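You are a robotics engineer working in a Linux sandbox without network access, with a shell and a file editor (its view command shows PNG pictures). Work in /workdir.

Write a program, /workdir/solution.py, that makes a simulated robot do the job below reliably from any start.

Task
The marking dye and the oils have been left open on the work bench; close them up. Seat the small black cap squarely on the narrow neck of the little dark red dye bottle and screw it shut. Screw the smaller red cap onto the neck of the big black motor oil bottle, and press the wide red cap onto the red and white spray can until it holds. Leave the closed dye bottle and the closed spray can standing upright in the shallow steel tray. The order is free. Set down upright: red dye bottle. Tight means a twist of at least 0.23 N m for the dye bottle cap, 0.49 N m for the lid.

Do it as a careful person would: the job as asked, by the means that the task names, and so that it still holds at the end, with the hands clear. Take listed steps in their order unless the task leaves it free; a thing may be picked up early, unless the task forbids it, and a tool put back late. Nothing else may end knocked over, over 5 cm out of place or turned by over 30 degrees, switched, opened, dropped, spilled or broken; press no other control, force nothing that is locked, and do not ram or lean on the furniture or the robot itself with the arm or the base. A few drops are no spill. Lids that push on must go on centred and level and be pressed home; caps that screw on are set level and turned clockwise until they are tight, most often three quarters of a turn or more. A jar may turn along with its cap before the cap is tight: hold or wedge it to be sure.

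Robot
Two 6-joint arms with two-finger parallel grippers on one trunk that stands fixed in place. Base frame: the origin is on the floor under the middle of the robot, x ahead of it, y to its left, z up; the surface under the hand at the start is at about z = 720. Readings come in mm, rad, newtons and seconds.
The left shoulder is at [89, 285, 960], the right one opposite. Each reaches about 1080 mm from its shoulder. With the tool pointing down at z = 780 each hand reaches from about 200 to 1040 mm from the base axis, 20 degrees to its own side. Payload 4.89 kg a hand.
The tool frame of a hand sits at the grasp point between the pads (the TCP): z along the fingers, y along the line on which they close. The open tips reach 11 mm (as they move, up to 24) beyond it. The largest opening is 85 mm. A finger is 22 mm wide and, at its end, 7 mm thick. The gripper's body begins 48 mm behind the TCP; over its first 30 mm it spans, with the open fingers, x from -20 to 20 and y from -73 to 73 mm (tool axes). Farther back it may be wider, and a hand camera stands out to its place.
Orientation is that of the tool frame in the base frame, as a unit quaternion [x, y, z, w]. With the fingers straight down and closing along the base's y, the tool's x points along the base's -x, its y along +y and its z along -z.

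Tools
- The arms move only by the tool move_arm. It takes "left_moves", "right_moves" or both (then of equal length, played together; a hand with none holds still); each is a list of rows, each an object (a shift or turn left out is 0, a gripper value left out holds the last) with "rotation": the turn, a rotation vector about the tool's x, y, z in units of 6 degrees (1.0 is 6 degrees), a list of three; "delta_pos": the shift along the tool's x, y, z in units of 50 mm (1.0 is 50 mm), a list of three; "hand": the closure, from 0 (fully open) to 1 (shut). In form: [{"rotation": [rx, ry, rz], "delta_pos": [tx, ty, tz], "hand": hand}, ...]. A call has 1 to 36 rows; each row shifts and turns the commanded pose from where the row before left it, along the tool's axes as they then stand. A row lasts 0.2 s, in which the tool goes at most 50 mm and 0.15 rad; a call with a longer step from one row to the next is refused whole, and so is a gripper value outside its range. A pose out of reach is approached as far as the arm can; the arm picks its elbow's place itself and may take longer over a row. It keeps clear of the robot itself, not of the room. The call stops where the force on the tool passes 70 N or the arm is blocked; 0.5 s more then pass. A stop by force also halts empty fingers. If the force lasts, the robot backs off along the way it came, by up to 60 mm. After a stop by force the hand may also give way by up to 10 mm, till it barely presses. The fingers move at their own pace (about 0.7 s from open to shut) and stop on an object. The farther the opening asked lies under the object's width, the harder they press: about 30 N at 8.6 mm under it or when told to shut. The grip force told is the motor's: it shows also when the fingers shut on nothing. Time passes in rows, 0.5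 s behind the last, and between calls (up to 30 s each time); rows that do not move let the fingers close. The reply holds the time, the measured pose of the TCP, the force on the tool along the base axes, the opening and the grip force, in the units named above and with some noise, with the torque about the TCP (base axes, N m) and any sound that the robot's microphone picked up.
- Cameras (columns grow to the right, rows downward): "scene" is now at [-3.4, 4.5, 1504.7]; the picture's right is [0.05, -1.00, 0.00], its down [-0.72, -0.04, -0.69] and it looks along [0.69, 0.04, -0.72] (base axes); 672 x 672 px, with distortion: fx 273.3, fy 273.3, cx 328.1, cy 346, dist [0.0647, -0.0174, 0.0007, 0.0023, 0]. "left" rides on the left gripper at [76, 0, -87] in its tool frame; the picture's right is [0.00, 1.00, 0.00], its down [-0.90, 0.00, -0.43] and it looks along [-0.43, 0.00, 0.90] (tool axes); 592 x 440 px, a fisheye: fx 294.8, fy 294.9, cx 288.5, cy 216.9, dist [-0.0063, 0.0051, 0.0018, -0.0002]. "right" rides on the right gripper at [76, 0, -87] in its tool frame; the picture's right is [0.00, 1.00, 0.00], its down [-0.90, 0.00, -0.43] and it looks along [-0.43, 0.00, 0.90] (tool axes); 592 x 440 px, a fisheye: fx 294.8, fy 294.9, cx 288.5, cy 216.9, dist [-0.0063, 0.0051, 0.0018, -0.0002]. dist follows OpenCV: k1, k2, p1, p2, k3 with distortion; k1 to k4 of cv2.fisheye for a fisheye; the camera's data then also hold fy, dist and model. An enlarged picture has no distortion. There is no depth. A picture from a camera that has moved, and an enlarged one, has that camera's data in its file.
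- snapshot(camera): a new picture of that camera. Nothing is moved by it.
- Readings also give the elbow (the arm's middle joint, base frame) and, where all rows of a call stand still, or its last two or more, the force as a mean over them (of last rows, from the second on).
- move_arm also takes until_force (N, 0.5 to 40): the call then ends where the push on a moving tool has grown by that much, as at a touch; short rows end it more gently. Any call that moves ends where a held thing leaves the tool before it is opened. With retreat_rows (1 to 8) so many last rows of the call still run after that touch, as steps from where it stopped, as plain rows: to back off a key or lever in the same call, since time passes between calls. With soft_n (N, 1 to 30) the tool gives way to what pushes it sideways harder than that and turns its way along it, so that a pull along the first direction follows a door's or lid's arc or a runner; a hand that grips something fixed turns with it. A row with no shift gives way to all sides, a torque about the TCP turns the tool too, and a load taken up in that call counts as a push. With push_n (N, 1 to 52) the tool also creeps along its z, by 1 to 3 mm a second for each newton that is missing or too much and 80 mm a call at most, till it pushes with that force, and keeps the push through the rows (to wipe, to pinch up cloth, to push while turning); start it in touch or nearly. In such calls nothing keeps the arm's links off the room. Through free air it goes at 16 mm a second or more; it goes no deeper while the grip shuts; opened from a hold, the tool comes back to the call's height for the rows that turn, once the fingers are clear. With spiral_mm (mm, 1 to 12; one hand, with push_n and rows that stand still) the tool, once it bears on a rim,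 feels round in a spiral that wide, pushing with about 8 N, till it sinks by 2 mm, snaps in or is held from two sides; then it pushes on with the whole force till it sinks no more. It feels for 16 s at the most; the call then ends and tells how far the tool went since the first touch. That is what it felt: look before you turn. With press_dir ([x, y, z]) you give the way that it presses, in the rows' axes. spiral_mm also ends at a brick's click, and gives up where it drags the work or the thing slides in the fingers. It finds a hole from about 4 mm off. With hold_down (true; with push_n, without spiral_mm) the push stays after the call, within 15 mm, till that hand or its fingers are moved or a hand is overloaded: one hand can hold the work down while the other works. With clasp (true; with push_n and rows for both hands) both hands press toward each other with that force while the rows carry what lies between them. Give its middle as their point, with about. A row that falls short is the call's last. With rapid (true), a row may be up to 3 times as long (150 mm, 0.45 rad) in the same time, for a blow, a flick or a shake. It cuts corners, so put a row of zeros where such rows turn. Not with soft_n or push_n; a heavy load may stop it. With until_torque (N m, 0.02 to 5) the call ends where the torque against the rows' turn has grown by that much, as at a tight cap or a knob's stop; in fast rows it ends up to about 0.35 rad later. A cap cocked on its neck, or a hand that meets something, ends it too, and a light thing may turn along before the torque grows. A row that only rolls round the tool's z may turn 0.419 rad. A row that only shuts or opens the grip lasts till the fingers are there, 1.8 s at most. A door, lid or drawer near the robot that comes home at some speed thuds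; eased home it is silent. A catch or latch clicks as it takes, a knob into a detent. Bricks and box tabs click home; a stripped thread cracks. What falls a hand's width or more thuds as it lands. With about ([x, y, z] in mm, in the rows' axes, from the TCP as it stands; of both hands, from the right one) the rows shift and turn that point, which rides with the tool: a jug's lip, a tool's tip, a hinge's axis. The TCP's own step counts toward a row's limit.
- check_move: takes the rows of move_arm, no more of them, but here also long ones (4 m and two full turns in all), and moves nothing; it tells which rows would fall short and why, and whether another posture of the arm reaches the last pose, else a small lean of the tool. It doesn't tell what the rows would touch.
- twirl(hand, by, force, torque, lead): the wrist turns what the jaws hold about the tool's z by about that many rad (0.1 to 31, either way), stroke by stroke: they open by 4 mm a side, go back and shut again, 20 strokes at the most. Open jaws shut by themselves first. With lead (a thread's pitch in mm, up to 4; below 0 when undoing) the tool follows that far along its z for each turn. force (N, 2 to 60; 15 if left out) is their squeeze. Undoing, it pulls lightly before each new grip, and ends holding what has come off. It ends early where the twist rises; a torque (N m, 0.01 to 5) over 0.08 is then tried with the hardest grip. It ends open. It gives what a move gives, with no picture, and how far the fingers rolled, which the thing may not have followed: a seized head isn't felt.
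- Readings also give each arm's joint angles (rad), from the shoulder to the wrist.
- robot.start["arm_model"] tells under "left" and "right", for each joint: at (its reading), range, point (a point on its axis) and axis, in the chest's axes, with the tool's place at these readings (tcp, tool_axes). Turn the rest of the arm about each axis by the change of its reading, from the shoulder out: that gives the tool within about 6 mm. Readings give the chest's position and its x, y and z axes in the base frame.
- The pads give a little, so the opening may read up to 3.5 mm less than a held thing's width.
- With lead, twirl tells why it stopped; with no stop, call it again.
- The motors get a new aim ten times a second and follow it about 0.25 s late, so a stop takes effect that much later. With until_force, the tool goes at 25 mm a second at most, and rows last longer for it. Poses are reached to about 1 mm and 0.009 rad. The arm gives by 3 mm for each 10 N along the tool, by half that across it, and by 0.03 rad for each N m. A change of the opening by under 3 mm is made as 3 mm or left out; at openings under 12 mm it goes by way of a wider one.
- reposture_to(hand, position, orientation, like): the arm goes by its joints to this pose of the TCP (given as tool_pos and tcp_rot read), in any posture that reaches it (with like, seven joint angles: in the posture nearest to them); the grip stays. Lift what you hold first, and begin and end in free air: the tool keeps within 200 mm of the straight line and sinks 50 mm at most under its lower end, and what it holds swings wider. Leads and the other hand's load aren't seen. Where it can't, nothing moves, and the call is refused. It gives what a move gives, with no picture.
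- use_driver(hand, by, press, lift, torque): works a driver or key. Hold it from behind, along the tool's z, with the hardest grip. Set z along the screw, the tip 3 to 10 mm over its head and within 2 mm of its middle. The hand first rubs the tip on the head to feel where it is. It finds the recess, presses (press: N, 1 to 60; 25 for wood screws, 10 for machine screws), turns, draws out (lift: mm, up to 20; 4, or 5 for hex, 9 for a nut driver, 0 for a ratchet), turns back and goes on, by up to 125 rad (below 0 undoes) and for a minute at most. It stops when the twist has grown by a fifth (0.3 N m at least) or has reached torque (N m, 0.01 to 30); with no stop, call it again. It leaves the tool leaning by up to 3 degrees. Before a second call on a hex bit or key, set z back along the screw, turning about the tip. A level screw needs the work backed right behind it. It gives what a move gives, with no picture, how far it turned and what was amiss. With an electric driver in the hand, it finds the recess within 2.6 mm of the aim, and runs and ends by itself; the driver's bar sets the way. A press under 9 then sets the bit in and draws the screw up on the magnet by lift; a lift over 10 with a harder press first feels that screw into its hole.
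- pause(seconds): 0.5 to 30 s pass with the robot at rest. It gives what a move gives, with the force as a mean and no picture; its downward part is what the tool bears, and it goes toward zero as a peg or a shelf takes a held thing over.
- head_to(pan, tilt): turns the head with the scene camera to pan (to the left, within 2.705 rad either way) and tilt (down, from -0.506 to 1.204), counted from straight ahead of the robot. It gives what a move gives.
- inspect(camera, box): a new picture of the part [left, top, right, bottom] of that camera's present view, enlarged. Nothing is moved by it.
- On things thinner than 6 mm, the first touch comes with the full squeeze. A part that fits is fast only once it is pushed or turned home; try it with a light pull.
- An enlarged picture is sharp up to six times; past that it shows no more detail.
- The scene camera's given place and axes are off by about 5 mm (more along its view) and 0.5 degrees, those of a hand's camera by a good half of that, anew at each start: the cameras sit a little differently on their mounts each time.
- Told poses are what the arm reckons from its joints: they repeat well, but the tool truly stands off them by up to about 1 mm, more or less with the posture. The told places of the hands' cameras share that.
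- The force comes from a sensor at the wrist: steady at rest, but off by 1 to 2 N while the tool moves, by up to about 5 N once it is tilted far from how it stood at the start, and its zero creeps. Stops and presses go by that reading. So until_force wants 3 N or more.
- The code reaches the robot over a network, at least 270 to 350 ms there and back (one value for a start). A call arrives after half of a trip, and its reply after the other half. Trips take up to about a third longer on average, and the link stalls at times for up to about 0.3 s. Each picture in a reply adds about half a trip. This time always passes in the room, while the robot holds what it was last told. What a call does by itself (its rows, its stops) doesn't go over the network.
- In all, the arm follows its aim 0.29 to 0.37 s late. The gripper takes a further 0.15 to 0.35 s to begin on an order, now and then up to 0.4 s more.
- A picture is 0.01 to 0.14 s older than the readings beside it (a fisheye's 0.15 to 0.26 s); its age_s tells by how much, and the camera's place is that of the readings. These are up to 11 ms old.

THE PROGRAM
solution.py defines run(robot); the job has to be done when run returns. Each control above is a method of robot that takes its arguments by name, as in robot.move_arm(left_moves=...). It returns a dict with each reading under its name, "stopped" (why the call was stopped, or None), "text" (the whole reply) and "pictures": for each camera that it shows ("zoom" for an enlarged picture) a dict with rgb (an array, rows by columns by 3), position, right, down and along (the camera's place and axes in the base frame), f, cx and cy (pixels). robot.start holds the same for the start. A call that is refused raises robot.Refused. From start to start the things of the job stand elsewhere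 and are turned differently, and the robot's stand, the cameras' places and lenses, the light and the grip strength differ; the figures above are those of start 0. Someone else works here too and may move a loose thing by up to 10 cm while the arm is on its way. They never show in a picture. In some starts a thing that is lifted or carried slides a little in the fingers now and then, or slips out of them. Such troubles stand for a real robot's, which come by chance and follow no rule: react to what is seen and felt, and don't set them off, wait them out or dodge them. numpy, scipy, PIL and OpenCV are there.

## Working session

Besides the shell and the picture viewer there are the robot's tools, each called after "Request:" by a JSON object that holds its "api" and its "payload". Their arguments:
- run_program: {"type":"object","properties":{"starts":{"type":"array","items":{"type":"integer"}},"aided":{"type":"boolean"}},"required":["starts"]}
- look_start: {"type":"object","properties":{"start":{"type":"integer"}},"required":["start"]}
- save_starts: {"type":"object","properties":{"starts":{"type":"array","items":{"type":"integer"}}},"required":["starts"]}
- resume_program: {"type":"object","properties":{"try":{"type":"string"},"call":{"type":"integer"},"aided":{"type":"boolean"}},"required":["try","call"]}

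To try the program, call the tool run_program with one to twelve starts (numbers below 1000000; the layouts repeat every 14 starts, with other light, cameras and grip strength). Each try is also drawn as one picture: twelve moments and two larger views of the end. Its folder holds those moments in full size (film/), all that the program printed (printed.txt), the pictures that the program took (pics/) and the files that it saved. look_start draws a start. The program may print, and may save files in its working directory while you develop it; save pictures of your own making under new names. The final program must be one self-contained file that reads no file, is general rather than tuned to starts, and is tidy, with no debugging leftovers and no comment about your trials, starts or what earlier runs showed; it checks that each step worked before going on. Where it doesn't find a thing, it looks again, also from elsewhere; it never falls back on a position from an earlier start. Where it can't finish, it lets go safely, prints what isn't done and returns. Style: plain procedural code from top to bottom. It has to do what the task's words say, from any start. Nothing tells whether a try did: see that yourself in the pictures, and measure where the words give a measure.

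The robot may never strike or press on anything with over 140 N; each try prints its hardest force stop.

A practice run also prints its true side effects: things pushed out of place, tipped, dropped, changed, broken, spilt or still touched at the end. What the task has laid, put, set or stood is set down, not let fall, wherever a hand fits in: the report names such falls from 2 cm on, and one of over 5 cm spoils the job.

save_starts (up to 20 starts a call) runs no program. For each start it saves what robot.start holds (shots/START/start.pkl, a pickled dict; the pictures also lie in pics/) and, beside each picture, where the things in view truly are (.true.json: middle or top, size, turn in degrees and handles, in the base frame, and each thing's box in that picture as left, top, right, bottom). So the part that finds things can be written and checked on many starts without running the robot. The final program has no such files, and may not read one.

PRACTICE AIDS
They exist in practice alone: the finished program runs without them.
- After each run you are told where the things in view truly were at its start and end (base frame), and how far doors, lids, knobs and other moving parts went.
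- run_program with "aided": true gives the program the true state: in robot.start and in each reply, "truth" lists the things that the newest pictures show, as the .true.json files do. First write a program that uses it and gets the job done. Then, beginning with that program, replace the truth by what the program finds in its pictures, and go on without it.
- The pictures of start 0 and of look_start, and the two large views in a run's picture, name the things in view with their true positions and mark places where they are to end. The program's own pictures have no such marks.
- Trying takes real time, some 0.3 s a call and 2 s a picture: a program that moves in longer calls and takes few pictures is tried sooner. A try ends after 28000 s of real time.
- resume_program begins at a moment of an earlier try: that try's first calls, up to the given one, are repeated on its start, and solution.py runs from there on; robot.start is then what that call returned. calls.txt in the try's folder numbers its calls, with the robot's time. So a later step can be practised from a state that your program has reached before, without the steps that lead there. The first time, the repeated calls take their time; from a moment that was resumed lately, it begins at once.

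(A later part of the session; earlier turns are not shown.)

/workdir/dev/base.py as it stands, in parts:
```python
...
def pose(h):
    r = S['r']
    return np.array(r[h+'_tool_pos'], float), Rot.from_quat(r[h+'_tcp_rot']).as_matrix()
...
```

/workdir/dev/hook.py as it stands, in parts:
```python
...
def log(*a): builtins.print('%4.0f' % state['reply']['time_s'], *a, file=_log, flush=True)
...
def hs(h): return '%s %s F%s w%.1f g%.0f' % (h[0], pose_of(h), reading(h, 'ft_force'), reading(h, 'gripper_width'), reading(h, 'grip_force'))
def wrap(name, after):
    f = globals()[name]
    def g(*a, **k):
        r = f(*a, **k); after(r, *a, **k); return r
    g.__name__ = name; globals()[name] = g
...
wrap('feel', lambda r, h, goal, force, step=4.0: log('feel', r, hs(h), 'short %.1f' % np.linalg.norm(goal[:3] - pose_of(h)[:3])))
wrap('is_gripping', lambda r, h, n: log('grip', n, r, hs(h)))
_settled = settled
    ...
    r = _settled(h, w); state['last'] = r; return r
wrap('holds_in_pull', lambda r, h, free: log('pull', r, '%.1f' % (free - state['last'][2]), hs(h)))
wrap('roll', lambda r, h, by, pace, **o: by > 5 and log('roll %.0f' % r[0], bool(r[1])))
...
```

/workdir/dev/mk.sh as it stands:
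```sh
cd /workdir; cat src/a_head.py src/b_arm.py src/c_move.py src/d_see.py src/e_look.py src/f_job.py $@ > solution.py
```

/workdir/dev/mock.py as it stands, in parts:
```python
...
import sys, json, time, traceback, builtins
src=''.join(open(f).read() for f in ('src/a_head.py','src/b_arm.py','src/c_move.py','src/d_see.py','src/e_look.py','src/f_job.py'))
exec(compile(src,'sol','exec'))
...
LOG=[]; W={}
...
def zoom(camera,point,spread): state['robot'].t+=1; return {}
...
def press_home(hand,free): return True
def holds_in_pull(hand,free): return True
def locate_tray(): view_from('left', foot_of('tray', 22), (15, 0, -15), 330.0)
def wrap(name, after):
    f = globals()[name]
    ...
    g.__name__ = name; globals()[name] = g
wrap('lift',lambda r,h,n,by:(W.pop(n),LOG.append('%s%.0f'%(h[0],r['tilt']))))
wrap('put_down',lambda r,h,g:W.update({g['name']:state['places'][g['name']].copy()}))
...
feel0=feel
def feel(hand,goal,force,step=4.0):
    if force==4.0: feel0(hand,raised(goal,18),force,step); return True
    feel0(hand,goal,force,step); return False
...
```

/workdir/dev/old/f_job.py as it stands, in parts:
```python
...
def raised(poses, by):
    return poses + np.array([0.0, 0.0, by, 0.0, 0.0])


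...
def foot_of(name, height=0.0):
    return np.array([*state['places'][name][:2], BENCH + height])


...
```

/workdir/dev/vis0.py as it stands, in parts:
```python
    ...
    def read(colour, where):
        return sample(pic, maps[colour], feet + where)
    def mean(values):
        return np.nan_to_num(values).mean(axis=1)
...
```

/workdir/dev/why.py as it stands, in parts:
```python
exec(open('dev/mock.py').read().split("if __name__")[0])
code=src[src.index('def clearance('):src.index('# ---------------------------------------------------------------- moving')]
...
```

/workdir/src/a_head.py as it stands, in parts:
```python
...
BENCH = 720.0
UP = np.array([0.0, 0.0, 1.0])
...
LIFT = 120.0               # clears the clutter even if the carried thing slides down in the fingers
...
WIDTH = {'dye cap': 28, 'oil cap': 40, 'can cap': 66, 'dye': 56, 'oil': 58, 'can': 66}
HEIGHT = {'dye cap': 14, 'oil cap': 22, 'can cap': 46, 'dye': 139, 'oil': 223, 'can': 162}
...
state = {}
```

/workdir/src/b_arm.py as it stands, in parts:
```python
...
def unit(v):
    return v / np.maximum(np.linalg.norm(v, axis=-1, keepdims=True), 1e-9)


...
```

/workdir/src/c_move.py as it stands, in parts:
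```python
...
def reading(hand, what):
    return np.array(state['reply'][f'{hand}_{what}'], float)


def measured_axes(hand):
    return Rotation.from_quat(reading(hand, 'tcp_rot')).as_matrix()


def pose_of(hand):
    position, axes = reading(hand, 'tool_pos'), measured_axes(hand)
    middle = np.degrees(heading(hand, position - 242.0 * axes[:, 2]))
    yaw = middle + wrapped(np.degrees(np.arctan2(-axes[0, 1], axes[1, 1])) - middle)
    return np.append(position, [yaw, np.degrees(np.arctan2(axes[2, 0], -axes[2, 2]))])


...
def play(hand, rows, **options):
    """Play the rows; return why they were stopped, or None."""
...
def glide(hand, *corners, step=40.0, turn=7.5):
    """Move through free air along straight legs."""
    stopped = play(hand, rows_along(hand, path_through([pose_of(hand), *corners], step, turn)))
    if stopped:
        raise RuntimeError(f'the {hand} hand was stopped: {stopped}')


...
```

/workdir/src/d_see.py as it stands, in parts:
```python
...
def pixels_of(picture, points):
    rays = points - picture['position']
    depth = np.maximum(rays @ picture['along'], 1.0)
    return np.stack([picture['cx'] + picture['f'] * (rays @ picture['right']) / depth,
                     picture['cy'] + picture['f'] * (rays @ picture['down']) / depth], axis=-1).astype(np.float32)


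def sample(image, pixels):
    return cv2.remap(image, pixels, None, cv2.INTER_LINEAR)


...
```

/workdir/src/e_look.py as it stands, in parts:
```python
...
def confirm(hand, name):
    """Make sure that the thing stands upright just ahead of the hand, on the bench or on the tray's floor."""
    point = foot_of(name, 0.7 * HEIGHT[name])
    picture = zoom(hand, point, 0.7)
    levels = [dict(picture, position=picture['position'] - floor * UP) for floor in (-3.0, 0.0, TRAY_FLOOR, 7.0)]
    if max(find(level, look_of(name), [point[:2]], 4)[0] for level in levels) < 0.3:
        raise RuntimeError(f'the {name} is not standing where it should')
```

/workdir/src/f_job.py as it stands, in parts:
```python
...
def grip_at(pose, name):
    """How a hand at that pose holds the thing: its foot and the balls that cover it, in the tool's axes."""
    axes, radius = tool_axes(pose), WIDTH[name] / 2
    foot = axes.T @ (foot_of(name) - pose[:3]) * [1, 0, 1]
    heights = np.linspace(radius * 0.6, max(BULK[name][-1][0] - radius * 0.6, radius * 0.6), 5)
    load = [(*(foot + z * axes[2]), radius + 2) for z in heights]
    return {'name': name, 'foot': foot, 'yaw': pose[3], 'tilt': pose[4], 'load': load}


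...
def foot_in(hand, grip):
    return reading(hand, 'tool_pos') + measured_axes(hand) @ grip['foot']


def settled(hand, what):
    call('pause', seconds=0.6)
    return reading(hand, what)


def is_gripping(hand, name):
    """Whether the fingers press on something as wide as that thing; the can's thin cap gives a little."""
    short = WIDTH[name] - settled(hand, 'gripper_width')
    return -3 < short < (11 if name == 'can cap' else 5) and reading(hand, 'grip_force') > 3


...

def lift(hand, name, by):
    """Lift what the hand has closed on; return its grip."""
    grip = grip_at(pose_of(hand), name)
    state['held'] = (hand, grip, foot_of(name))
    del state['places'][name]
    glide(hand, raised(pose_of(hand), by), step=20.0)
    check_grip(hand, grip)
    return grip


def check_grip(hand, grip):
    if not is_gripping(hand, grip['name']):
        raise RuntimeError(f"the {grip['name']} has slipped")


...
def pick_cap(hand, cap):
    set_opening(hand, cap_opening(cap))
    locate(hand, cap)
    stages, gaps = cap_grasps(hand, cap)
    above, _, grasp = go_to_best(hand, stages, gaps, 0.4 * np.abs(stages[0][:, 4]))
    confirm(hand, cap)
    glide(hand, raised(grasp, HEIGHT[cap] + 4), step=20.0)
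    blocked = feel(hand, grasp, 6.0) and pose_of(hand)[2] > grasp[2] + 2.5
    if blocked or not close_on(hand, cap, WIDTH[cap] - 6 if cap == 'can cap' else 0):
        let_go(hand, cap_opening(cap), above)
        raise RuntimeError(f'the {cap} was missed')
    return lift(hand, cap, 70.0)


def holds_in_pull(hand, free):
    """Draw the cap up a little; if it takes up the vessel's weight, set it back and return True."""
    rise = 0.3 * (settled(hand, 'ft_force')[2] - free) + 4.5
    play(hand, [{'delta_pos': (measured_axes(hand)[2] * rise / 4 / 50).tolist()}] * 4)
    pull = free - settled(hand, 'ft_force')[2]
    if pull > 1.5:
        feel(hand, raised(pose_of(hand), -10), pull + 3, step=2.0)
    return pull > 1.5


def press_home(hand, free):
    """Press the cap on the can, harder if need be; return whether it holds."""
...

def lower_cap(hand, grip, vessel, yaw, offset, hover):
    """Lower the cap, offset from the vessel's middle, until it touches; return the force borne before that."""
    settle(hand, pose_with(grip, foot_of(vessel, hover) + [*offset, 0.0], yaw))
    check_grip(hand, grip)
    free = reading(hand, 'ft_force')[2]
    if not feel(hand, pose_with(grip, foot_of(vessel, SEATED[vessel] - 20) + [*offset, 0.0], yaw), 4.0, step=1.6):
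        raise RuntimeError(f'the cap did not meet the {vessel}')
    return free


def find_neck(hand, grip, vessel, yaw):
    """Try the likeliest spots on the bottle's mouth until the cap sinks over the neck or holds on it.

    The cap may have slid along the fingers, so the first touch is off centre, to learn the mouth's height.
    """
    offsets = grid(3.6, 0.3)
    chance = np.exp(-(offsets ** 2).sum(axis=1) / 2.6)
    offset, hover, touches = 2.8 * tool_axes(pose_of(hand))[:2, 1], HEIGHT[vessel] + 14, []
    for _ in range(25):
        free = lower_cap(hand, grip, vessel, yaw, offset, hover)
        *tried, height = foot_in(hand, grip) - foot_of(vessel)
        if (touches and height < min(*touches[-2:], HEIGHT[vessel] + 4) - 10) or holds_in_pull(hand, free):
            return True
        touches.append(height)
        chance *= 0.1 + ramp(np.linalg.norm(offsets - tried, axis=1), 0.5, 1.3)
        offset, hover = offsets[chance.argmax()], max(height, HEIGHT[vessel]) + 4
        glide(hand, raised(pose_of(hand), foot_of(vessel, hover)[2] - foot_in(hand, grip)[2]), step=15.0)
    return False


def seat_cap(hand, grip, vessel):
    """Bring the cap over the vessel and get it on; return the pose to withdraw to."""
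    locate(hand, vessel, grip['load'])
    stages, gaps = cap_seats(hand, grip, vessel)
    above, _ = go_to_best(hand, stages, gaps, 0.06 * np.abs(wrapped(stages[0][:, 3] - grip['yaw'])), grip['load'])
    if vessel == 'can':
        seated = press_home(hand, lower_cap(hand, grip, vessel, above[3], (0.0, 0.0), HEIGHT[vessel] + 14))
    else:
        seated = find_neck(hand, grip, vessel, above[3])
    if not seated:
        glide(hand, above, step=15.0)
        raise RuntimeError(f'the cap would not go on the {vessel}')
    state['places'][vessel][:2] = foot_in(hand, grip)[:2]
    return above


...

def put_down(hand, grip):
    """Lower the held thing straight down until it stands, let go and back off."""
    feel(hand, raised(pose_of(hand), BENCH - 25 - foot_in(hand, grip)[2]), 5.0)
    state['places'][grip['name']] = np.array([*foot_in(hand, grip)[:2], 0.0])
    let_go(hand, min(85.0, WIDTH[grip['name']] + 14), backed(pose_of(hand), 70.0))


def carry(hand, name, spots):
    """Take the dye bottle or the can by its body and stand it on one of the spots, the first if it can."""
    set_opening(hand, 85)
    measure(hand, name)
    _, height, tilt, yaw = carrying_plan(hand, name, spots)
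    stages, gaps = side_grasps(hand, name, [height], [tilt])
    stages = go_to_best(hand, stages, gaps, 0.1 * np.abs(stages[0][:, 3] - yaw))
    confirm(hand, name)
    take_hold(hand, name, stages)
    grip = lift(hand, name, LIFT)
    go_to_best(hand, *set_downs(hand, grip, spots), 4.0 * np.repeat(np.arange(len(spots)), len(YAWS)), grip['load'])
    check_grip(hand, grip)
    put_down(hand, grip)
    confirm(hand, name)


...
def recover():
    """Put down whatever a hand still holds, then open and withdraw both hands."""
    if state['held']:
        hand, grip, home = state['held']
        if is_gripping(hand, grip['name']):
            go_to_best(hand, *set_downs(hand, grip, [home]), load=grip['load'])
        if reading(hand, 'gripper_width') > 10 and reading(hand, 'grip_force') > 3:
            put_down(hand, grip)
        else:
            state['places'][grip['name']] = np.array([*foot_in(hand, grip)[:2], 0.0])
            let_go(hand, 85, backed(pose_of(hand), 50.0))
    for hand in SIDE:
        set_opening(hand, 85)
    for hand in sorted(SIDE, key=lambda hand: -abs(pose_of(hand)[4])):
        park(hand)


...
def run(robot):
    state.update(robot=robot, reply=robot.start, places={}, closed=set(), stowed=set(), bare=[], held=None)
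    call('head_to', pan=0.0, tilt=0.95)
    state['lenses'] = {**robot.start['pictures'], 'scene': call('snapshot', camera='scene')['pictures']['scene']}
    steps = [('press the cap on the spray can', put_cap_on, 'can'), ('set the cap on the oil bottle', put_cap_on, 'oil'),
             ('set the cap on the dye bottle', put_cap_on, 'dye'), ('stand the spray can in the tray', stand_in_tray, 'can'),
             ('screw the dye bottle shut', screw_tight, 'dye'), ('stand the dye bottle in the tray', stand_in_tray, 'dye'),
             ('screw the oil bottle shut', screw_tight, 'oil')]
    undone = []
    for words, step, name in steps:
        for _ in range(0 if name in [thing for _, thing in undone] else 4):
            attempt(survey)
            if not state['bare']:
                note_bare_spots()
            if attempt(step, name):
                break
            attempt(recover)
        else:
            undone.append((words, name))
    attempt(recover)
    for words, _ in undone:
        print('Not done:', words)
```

```bash
cd /workdir; python - <<'EOF'
import re
s = open('src/f_job.py').read()
def sub(a, b):
    global s
    assert s.count(a) == 1, a
    s = s.replace(a, b)
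sub('''def lift(hand, name, by):
    """Lift what the hand has closed on; return its grip."""
    grip = grip_at(pose_of(hand), name)
    state['held'] = (hand, grip, foot_of(name))
    del state['places'][name]
    glide(hand, raised(pose_of(hand), by), step=20.0)
    check_grip(hand, grip)
    return grip
''', '''def note_grip(hand, name):
    """From here on the thing goes with the hand that has closed on it; return its grip."""
    grip = grip_at(pose_of(hand), name)
    state['held'] = (hand, grip, foot_of(name))
    del state['places'][name]
    return grip
''')
sub('''    return lift(hand, cap, 70.0)
''', '''    grip = note_grip(hand, cap)
    glide(hand, above, step=10.0)
    check_grip(hand, grip)
    return grip
''')
sub('''def holds_in_pull(hand, free):
    """Draw the cap up a little; if it takes up the vessel's weight, set it back and return True."""
    rise = 0.3 * (settled(hand, 'ft_force')[2] - free) + 4.5
    play(hand, [{'delta_pos': (measured_axes(hand)[2] * rise / 4 / 50).tolist()}] * 4)
    pull = free - settled(hand, 'ft_force')[2]
    if pull > 1.5:
        feel(hand, raised(pose_of(hand), -10), pull + 3, step=2.0)
    return pull > 1.5
''', '''def force_after_rise(hand, by):
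    """Draw the hand up a little and read the upward force; readings after like moves compare best."""
    play(hand, [{'delta_pos': (measured_axes(hand)[2] * by / 4 / 50).tolist()}] * 4)
    return settled(hand, 'ft_force')[2]


def holds_in_pull(hand, free):
    """Draw the cap up a little; if it takes up the vessel's weight, set it back and return True."""
    pull = free - force_after_rise(hand, 0.3 * (settled(hand, 'ft_force')[2] - free) + 4.5)
    if pull > 0.7:
        pull = np.median([pull, free - force_after_rise(hand, 1.5), free - force_after_rise(hand, 1.5)])
    if pull > 1.2:
        feel(hand, raised(pose_of(hand), -14), pull + 3, step=2.0)
    return pull > 1.2
''')
sub('''    """Lower the cap, offset from the vessel's middle, until it touches; return the force borne before that."""
''', '''    """Lower the cap, offset from the vessel's middle, until it touches."""
''')
sub('''    free = reading(hand, 'ft_force')[2]
    if not feel(hand, pose_with''', '''    if not feel(hand, pose_with''')
sub('''        raise RuntimeError(f'the cap did not meet the {vessel}')
    return free
''', '''        raise RuntimeError(f'the cap did not meet the {vessel}')
''')
sub('def find_neck(hand, grip, vessel, yaw):', 'def find_neck(hand, grip, vessel, yaw, free):')
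sub('        free = lower_cap(hand, grip, vessel, yaw, offset, hover)\n', '        lower_cap(hand, grip, vessel, yaw, offset, hover)\n')
sub('''    if vessel == 'can':
        seated = press_home(hand, lower_cap(hand, grip, vessel, above[3], (0.0, 0.0), HEIGHT[vessel] + 14))
    else:
        seated = find_neck(hand, grip, vessel, above[3])
''', '''    free = np.mean([force_after_rise(hand, 1.5) for _ in range(3)])
    if vessel == 'can':
        lower_cap(hand, grip, vessel, above[3], (0.0, 0.0), HEIGHT[vessel] + 14)
        seated = press_home(hand, free)
    else:
        seated = find_neck(hand, grip, vessel, above[3], free)
''')
sub('''def put_down(hand, grip):''', '''def red_strip(hand, grip, lowest):
    """How red the hand's camera sees a strip up the held thing's near side, one row for each mm."""
    foot, tcp = foot_in(hand, grip), reading(hand, 'tool_pos')
    picture = zoom(hand, tcp, 0.75)
    near = unit((picture['position'] - foot) * [1, 1, 0])
    turn = np.linspace(-0.4, 0.4, 9)[:, None]
    arc = WIDTH[grip['name']] / 2 * (np.cos(turn) * near + np.sin(turn) * np.cross(UP, near))
    heights = np.arange(lowest, round(grip['height']) + 35)[:, None, None]
    return sample(picture['reddish'], pixels_of(picture, foot + arc + heights * UP))


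def lift(hand, grip):
    """Lift the bottle or the can a little at a time, looking each time whether it has come along."""
    start, before = pose_of(hand), red_strip(hand, grip, -10)
    for height in np.linspace(0, LIFT, 9)[1:]:
        glide(hand, raised(start, height), step=5.0)
        check_grip(hand, grip)
        slide = 60 - cv2.matchTemplate(red_strip(hand, grip, -70), before, cv2.TM_SQDIFF).argmin()
        if slide > 13:
            raise RuntimeError(f"the {grip['name']} has slid down by {slide} mm in the fingers")


def put_down(hand, grip):''')
sub('''    grip = lift(hand, name, LIFT)
''', '''    grip = note_grip(hand, name)
    lift(hand, grip)
''')
sub("return {'name': name, 'foot': foot, 'yaw': pose[3], 'tilt': pose[4], 'load': load}",
    "return {'name': name, 'foot': foot, 'height': pose[2] - BENCH, 'yaw': pose[3], 'tilt': pose[4], 'load': load}")
sub('''        if is_gripping(hand, grip['name']):
            go_to_best''', '''        if is_gripping(hand, grip['name']) and np.linalg.norm((foot_in(hand, grip) - home)[:2]) > 10:
            go_to_best''')
sub("else 4):", "else 6):")
open('src/f_job.py', 'w').write(s)

s = open('dev/hook.py').read()
sub("wrap('holds_in_pull', lambda r, h, free: log('pull', r, '%.1f' % (free - state['last'][2]), hs(h)))",
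    "RISES = []\nwrap('force_after_rise', lambda r, h, by: RISES.append(r))\nwrap('holds_in_pull', lambda r, h, free: (log('pull', r, '%.1f' % (free - RISES[-1]), free - np.array(RISES), hs(h)), RISES.clear()))\n"
    "STRIP = []\ndef _strip(r, h, g, low):\n    if low == -10: STRIP[:] = [r]\n    else:\n        m = cv2.matchTemplate(r, STRIP[0], cv2.TM_SQDIFF)[:, 0] / 9; log('strip', 60 - m.argmin(), '%.1f %.1f' % (m.min(), m[60]), hs(h))\nwrap('red_strip', _strip)")
sub("wrap('is_gripping', lambda r, h, n: log('grip', n, r, hs(h)))", "wrap('is_gripping', lambda r, h, n: log('grip', n, r, hs(h)))")
open('dev/hook.py', 'w').write(s)

s = open('dev/mock.py').read()
sub("def holds_in_pull(hand,free): return True", "def holds_in_pull(hand,free): return True\ndef confirm(hand,name): pass\ndef lift(hand,grip): glide(hand,raised(pose_of(hand),LIFT))")
sub("wrap('lift',lambda r,h,n,by:(W.pop(n),LOG.append('%s%.0f'%(h[0],r['tilt']))))", "wrap('note_grip',lambda r,h,n:(W.pop(n),LOG.append('%s%.0f/%.0f'%(h[0],r['tilt'],r['height']) if 'cap' not in n else '%s%.0f'%(h[0],r['tilt']))))")
sub("    if force==4.0: feel0(hand,raised(goal,18),force,step); return True", "    if force==4.0: feel0(hand,raised(goal,20),force,step); return True")
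open('dev/mock.py', 'w').write(s)
EOF
(python dev/mock.py 0:14:2 > /tmp/m0.txt 2>&1 & python dev/mock.py 1:14:2 > /tmp/m1.txt 2>&1; wait); cat /tmp/m0.txt /tmp/m1.txt | cut -c1-250
```

```text
0  ok ['r0', 'r0', 'l0', 'l-60/112', 'r-45/79', 'aside', 'dye r/100', 'l-45/79', 'oil l/280'] sim 687 calls 227 cpu 16
2  ok ['r0', 'r0', 'l0', 'l62/103', 'dye l/100', 'l-45/79', 'oil r/280'] sim 632 calls 210 cpu 9
4  ok ['r-7', 'l0', 'l0', 'r-60/112', 'aside', 'l-60/112', 'dye l/100', 'l-45/79', 'oil l/280'] sim 692 calls 227 cpu 14
6  ok ['r0', 'l-7', 'l-0', 'l-60/112', 'dye l/100', 'l-45/79', 'oil r/280'] sim 641 calls 210 cpu 11
8  ok ['r0', 'r0', 'l14', 'l-60/112', 'dye l/100', 'l-45/79', 'oil r/280'] sim 645 calls 211 cpu 8
10  ok ['r0', 'r-14', 'l-22', 'l-60/112', 'dye l/100', 'l-45/79', 'oil l/280'] sim 645 calls 212 cpu 9
12  ok ['r0', 'l0', 'l-14', 'l-60/112', 'dye l/100', 'l-45/79', 'oil l/280'] sim 656 calls 211 cpu 11
1  ok ['r-0', 'l7', 'l0', 'l-60/112', 'dye l/50', 'l-45/79', 'oil l/280'] sim 665 calls 226 cpu 8
3  ok ['r0', 'r-14', 'l0', 'l-60/112', 'dye l/100', 'l-45/79', 'oil l/280'] sim 648 calls 212 cpu 9
5  ok ['r0', 'l0', 'l0', 'l-60/112', 'dye l/50', 'l-45/79', 'oil l/280'] sim 666 calls 228 cpu 9
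7  ok ['r-14', 'r0', 'l0', 'l-60/112', 'dye l/100', 'l-45/79', 'oil l/280'] sim 644 calls 212 cpu 8
9  ok ['r-0', 'r0', 'l0', 'l-60/112', 'dye l/100', 'l-45/79', 'oil l/280'] sim 636 calls 210 cpu 8
11  ok ['r-0', 'r-7', 'l0', 'l-60/112', 'dye l/100', 'l-45/79', 'oil l/280'] sim 631 calls 209 cpu 8
13  ok ['r0', 'l0', 'l-7', 'l-60/112', 'dye r/50', 'l-45/79', 'oil l/280'] sim 673 calls 225 cpu 11
```

```bash
cd /workdir; sh dev/mk.sh dev/hook.py
```

```text
(no output)
```

Request:
{"api": "run_program", "payload": {"starts": [32], "aided": true}}

```text
start 32: the program ran to its end; ended at 998 s after 552 calls; force stops 0; side effects: none; picture: runs/031_start32/film.png
truly, at the start (base frame, mm): marking dye bottle middle [380.0, 252.0, 789.0], turned 131.0 degrees; steel parts tray middle [863.0, 234.0, 731.0], turned 1.0 degrees; motor oil bottle middle [377.0, -145.0, 831.0], turned 96.0 degrees; penetrating oil can middle [410.0, -267.0, 801.0], turned 86.0 degrees; worn dressing stone middle [865.0, 525.0, 1059.0], turned -65.0 degrees; bench scale middle [574.0, 190.0, 729.0], turned -90.0 degrees; long tee wrench middle [853.0, 454.0, 790.0], turned -104.0 degrees; worn dressing stone middle [880.0, 600.0, 1055.0], turned -100.0 degrees; bench scale tare button middle [488.0, 135.0, 739.0], slid to -0.0 (shut 0.0, open 2.0); middle tee wrench middle [930.0, 444.0, 805.0], turned -52.0 degrees; worn dressing stone middle [965.0, 555.0, 1057.0], turned -55.0 degrees; wire brush middle [599.0, 15.0, 740.0], turned 0.0 degrees; grease tin lid middle [865.0, 612.0, 926.0], turned -90.0 degrees; steel tee bracket middle [615.0, -330.0, 757.0], turned -86.0 degrees
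truly, at the end (base frame, mm): marking dye bottle middle [807.0, 237.0, 793.0], turned 134.0 degrees; steel parts tray middle [863.0, 234.0, 731.0], turned 1.0 degrees; motor oil bottle middle [378.0, -146.0, 831.0], turned 96.0 degrees; penetrating oil can middle [927.0, 235.0, 805.0], turned 39.0 degrees; lid middle [378.0, -146.0, 936.0], turned 5.0 degrees; steel tee bracket middle [615.0, -330.0, 757.0], turned -86.0 degrees
truly, parts that move: bench scale tare button slides from 0 (shut) to 2 (open) mm: -0 at the start, -0 to -0 on the way, -0 at the end; feed slide switch turns from 0 (shut) to 90 (open) degrees: 0 at the start, 0 to 0 on the way, 0 at the end
```

```bash
cd /workdir; python dev/sum.py runs/031_*; grep -E "pull|strip|touch|END" runs/031_*/log.txt | cut -c1-200
```

```text
031_start32 t 998 err0.8 tw 0.36 0.79 pulls c-0 (3.0) o12 o-4 d6 d-1 (3.3) low l:can* 0.51; c:closed dye 0.55; s:closed oil 0.61; t:tray* 0.64
      214 SLID can cap [-0.8  0.3 -5.4] tilt 0 r [ 409.7 -268.2  887.7   59.8   -7.5] F[-2.8 -0.6 21.1] w65.6 g29
      291 SLID oil cap [-0.4  0.2 -4.7] tilt 0 l [ 376.6 -145.7 1004.2 -169.8   -0.2] F[0.7 0.3 0.3] w38.8 g29
      501 SLID can [ 4.7 -0.2  2.7] tilt 1 r [ 408.8 -273.9  862.2   80.1  -60. ] F[ 2.2 -3.  -3.4] w65.3 g30
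      639 SLID can [ 9.8 -0.3  5.8] tilt 1 l [919.  230.4 985.6  29.6 -60.1] F[ 0.1  1.8 -2.4] w65.3 g30
 209 touch can [-0.4  0.1 -0.5] tilt 0
 227 pull True 3.0 [ 0.   0.1 -0.1  3.1  2.9  3. ] r [ 409.5 -268.2  887.9   60.3   -7.1] F[-0.8 -0.9  0.3] w65.6 g29
 310 touch oil [ 0.5 -2.9 11.8] tilt 0
 315 pull False 0.1 [-0.2  0.2 -0.1  0.1] l [ 377.5 -148.5  969.6 -169.7   -0.2] F[ 0.5 -0.3 -0.4] w38.8 g29
 326 touch oil [ 0.4 -0.2 -4.3] tilt 0
 407 touch dye [-1.6 -2.5  6.3] tilt 1
 412 pull False 0.1 [-0.   0.1 -0.   0.1] l [379.  249.4 888.4 160.1  -0.8] F[0.8 0.6 0. ] w27.2 g30
 421 touch dye [-0.6  0.1 -1.1] tilt 0
 435 pull True 3.3 [2.8 2.9 3.3] l [380.1 252.  876.3 160.1  -0.3] F[ 0.4 -0.9  0.3] w27.2 g30
 498 strip 0 0.2 0.2 r [ 408.3 -274.7  846.3   80.1  -60. ] F[ 1.9 -2.9 -4.2] w65.3 g30
 503 strip 5 6.2 14.5 r [ 408.8 -273.9  862.2   80.1  -60. ] F[ 2.4 -3.  -3.3] w65.3 g30
 507 strip 5 6.5 15.1 r [ 408.9 -274.9  876.8   79.9  -60.5] F[ 2.1 -2.2 -3.6] w65.3 g30
 511 strip 5 5.9 14.5 r [ 409.2 -275.   891.8   80.4  -59.9] F[ 2.8 -3.3 -3.8] w65.3 g30
 516 strip 4 5.7 13.4 r [ 408.5 -274.3  906.9   79.8  -59.8] F[ 2.2 -2.7 -3.5] w65.3 g30
 520 strip 4 6.3 14.2 r [ 408.5 -275.   921.4   80.2  -60.2] F[ 2.2 -2.3 -3.3] w65.3 g30
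 524 strip 4 6.3 14.1 r [ 409.2 -274.2  936.3   79.9  -60.2] F[ 2.5 -3.  -4. ] w65.3 g30
 528 strip 5 5.9 14.9 r [ 408.7 -274.6  952.4   80.3  -60. ] F[ 1.5 -3.  -3.5] w65.3 g30
 598 strip 0 1.0 1.0 l [269.6 -66.1 846.9 -90.4 -59.9] F[ 1.3 -3.8 -2.9] w65.3 g29
 602 strip 0 0.7 0.7 l [268.8 -65.9 861.9 -90.2 -60.2] F[ 1.4 -3.8 -2.6] w65.3 g29
 607 strip 0 0.7 0.7 l [268.6 -66.9 877.  -90.3 -59.7] F[ 1.7 -3.1 -2.8] w65.3 g30
 611 strip 0 0.7 0.7 l [269.  -66.5 892.3 -90.4 -60.1] F[ 1.4 -3.5 -2.6] w65.3 g30
 615 strip 0 1.0 1.0 l [269.1 -66.  907.3 -90.3 -60.1] F[ 1.2 -3.5 -2.3] w65.3 g30
 619 strip 0 0.8 0.8 l [268.7 -66.7 922.3 -90.4 -59.6] F[ 1.3 -3.3 -3.4] w65.3 g30
 623 strip 0 0.6 0.6 l [268.9 -66.1 937.1 -90.3 -60.2] F[ 1.5 -3.8 -3.4] w65.3 g30
 628 strip 0 0.4 0.4 l [269.  -66.1 951.7 -90.4 -60. ] F[ 1.3 -3.2 -3.3] w65.3 g30
 829 strip 0 0.3 0.3 l [375.8 250.3 814.6  30.3 -44.7] F[ 0.6  1.4 -2.3] w54.7 g30
 834 strip 0 0.5 0.5 l [375.2 249.7 830.3  30.2 -45.4] F[ 0.6  2.3 -2.1] w54.1 g27
 838 strip 0 0.4 0.4 l [375.5 250.2 844.4  30.3 -45.1] F[ 0.1  1.9 -1.9] w54.1 g28
 842 strip 0 0.5 0.5 l [375.2 250.4 860.   30.3 -44.7] F[ 0.4  2.  -1.6] w54.1 g28
 846 strip 0 0.7 0.7 l [375.6 249.9 874.9  30.2 -45.3] F[ 0.2  1.8 -2.3] w54.1 g28
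 850 strip 0 1.0 1.0 l [375.2 249.7 890.   30.3 -45.1] F[ 0.4  1.9 -2.1] w54.1 g27
 855 strip 0 1.1 1.1 l [375.7 250.1 905.   30.3 -44.9] F[ 1.   1.6 -1.6] w54.1 g27
 859 strip 1 1.6 1.7 l [374.9 249.6 919.7  29.8 -45.1] F[ 0.5  1.9 -2.2] w54.1 g28
 998 END {'dye': ([807.0, 237.0, 793.0], 0), 'tray': ([863.0, 234.0, 731.0], 0), 'oil': ([378.0, -146.0, 831.0], 0), 'can': ([927.0, 235.0, 805.0], 0), 'can cap': ([927.0, 235.0, 877.0], 0), 'oil cap'
```

```bash
cd /workdir; ls -l --time-style=full-iso runs/031_start32 | head; ls runs/031_start32/pics | wc -l; ls -l --time-style=full-iso runs/026_start32 runs/030_start32 runs/029_start32| grep -E "film.png|solution"; uptime; ps aux --sort=-%cpu | head -5 | cut -c1-200; awk '{print $4}' runs/031_start32/calls.txt | sort | uniq -c
```

```text
total 1272
-rw-r--r-- 1 agent agent   11358 1970-01-01 00:00:00.000000000 +0000 calls.txt
drwxr-xr-x 2 agent agent    4096 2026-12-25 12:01:08.399503397 +0000 film
-rw-r--r-- 1 agent agent 1207796 1970-01-01 00:00:00.000000000 +0000 film.png
-rw-r--r-- 1 agent agent   12070 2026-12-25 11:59:56.255499948 +0000 log.txt
drwxr-xr-x 2 agent agent    4096 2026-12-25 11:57:24.393698340 +0000 pics
-rw-r--r-- 1 agent agent       0 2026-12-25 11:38:31.685881057 +0000 printed.txt
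-rw-r--r-- 1 agent agent   59121 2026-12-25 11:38:31.324963789 +0000 solution.py
182
-rw-r--r-- 1 agent agent 1207740 1970-01-01 00:00:00.000000000 +0000 film.png
-rw-r--r-- 1 agent agent   57230 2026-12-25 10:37:30.232558094 +0000 solution.py
-rw-r--r-- 1 agent agent   868577 1970-01-01 00:00:00.000000000 +0000 film.png
-rw-r--r-- 1 agent agent    58624 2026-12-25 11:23:48.504721986 +0000 solution.py
-rw-r--r-- 1 agent agent  1217177 1970-01-01 00:00:00.000000000 +0000 film.png
-rw-r--r-- 1 agent agent    58624 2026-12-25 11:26:13.492845475 +0000 solution.py
 12:01:26 up  6:31,  0 users,  load average: 0.02, 0.02, 0.05
USER       PID %CPU %MEM    VSZ   RSS TTY      STAT START   TIME COMMAND
root         1  0.3  0.3  66500 14076 ?        S<Ll 05:29   1:29 /process_api --firecracker-init --addr 0.0.0.0:2024 --max-ws-buffer-size 32768 --block-local-connections --log-vsock-port 5002 --contro
root      3882  0.2  0.0      0     0 ?        I    08:26   0:36 [kdamond.0]
root        51  0.1  0.0      0     0 ?        S    05:29   0:28 [kswapd0]
    137 check_move
      1 head_to
     87 inspect
    245 move_arm
     81 pause
      1 snapshot
```

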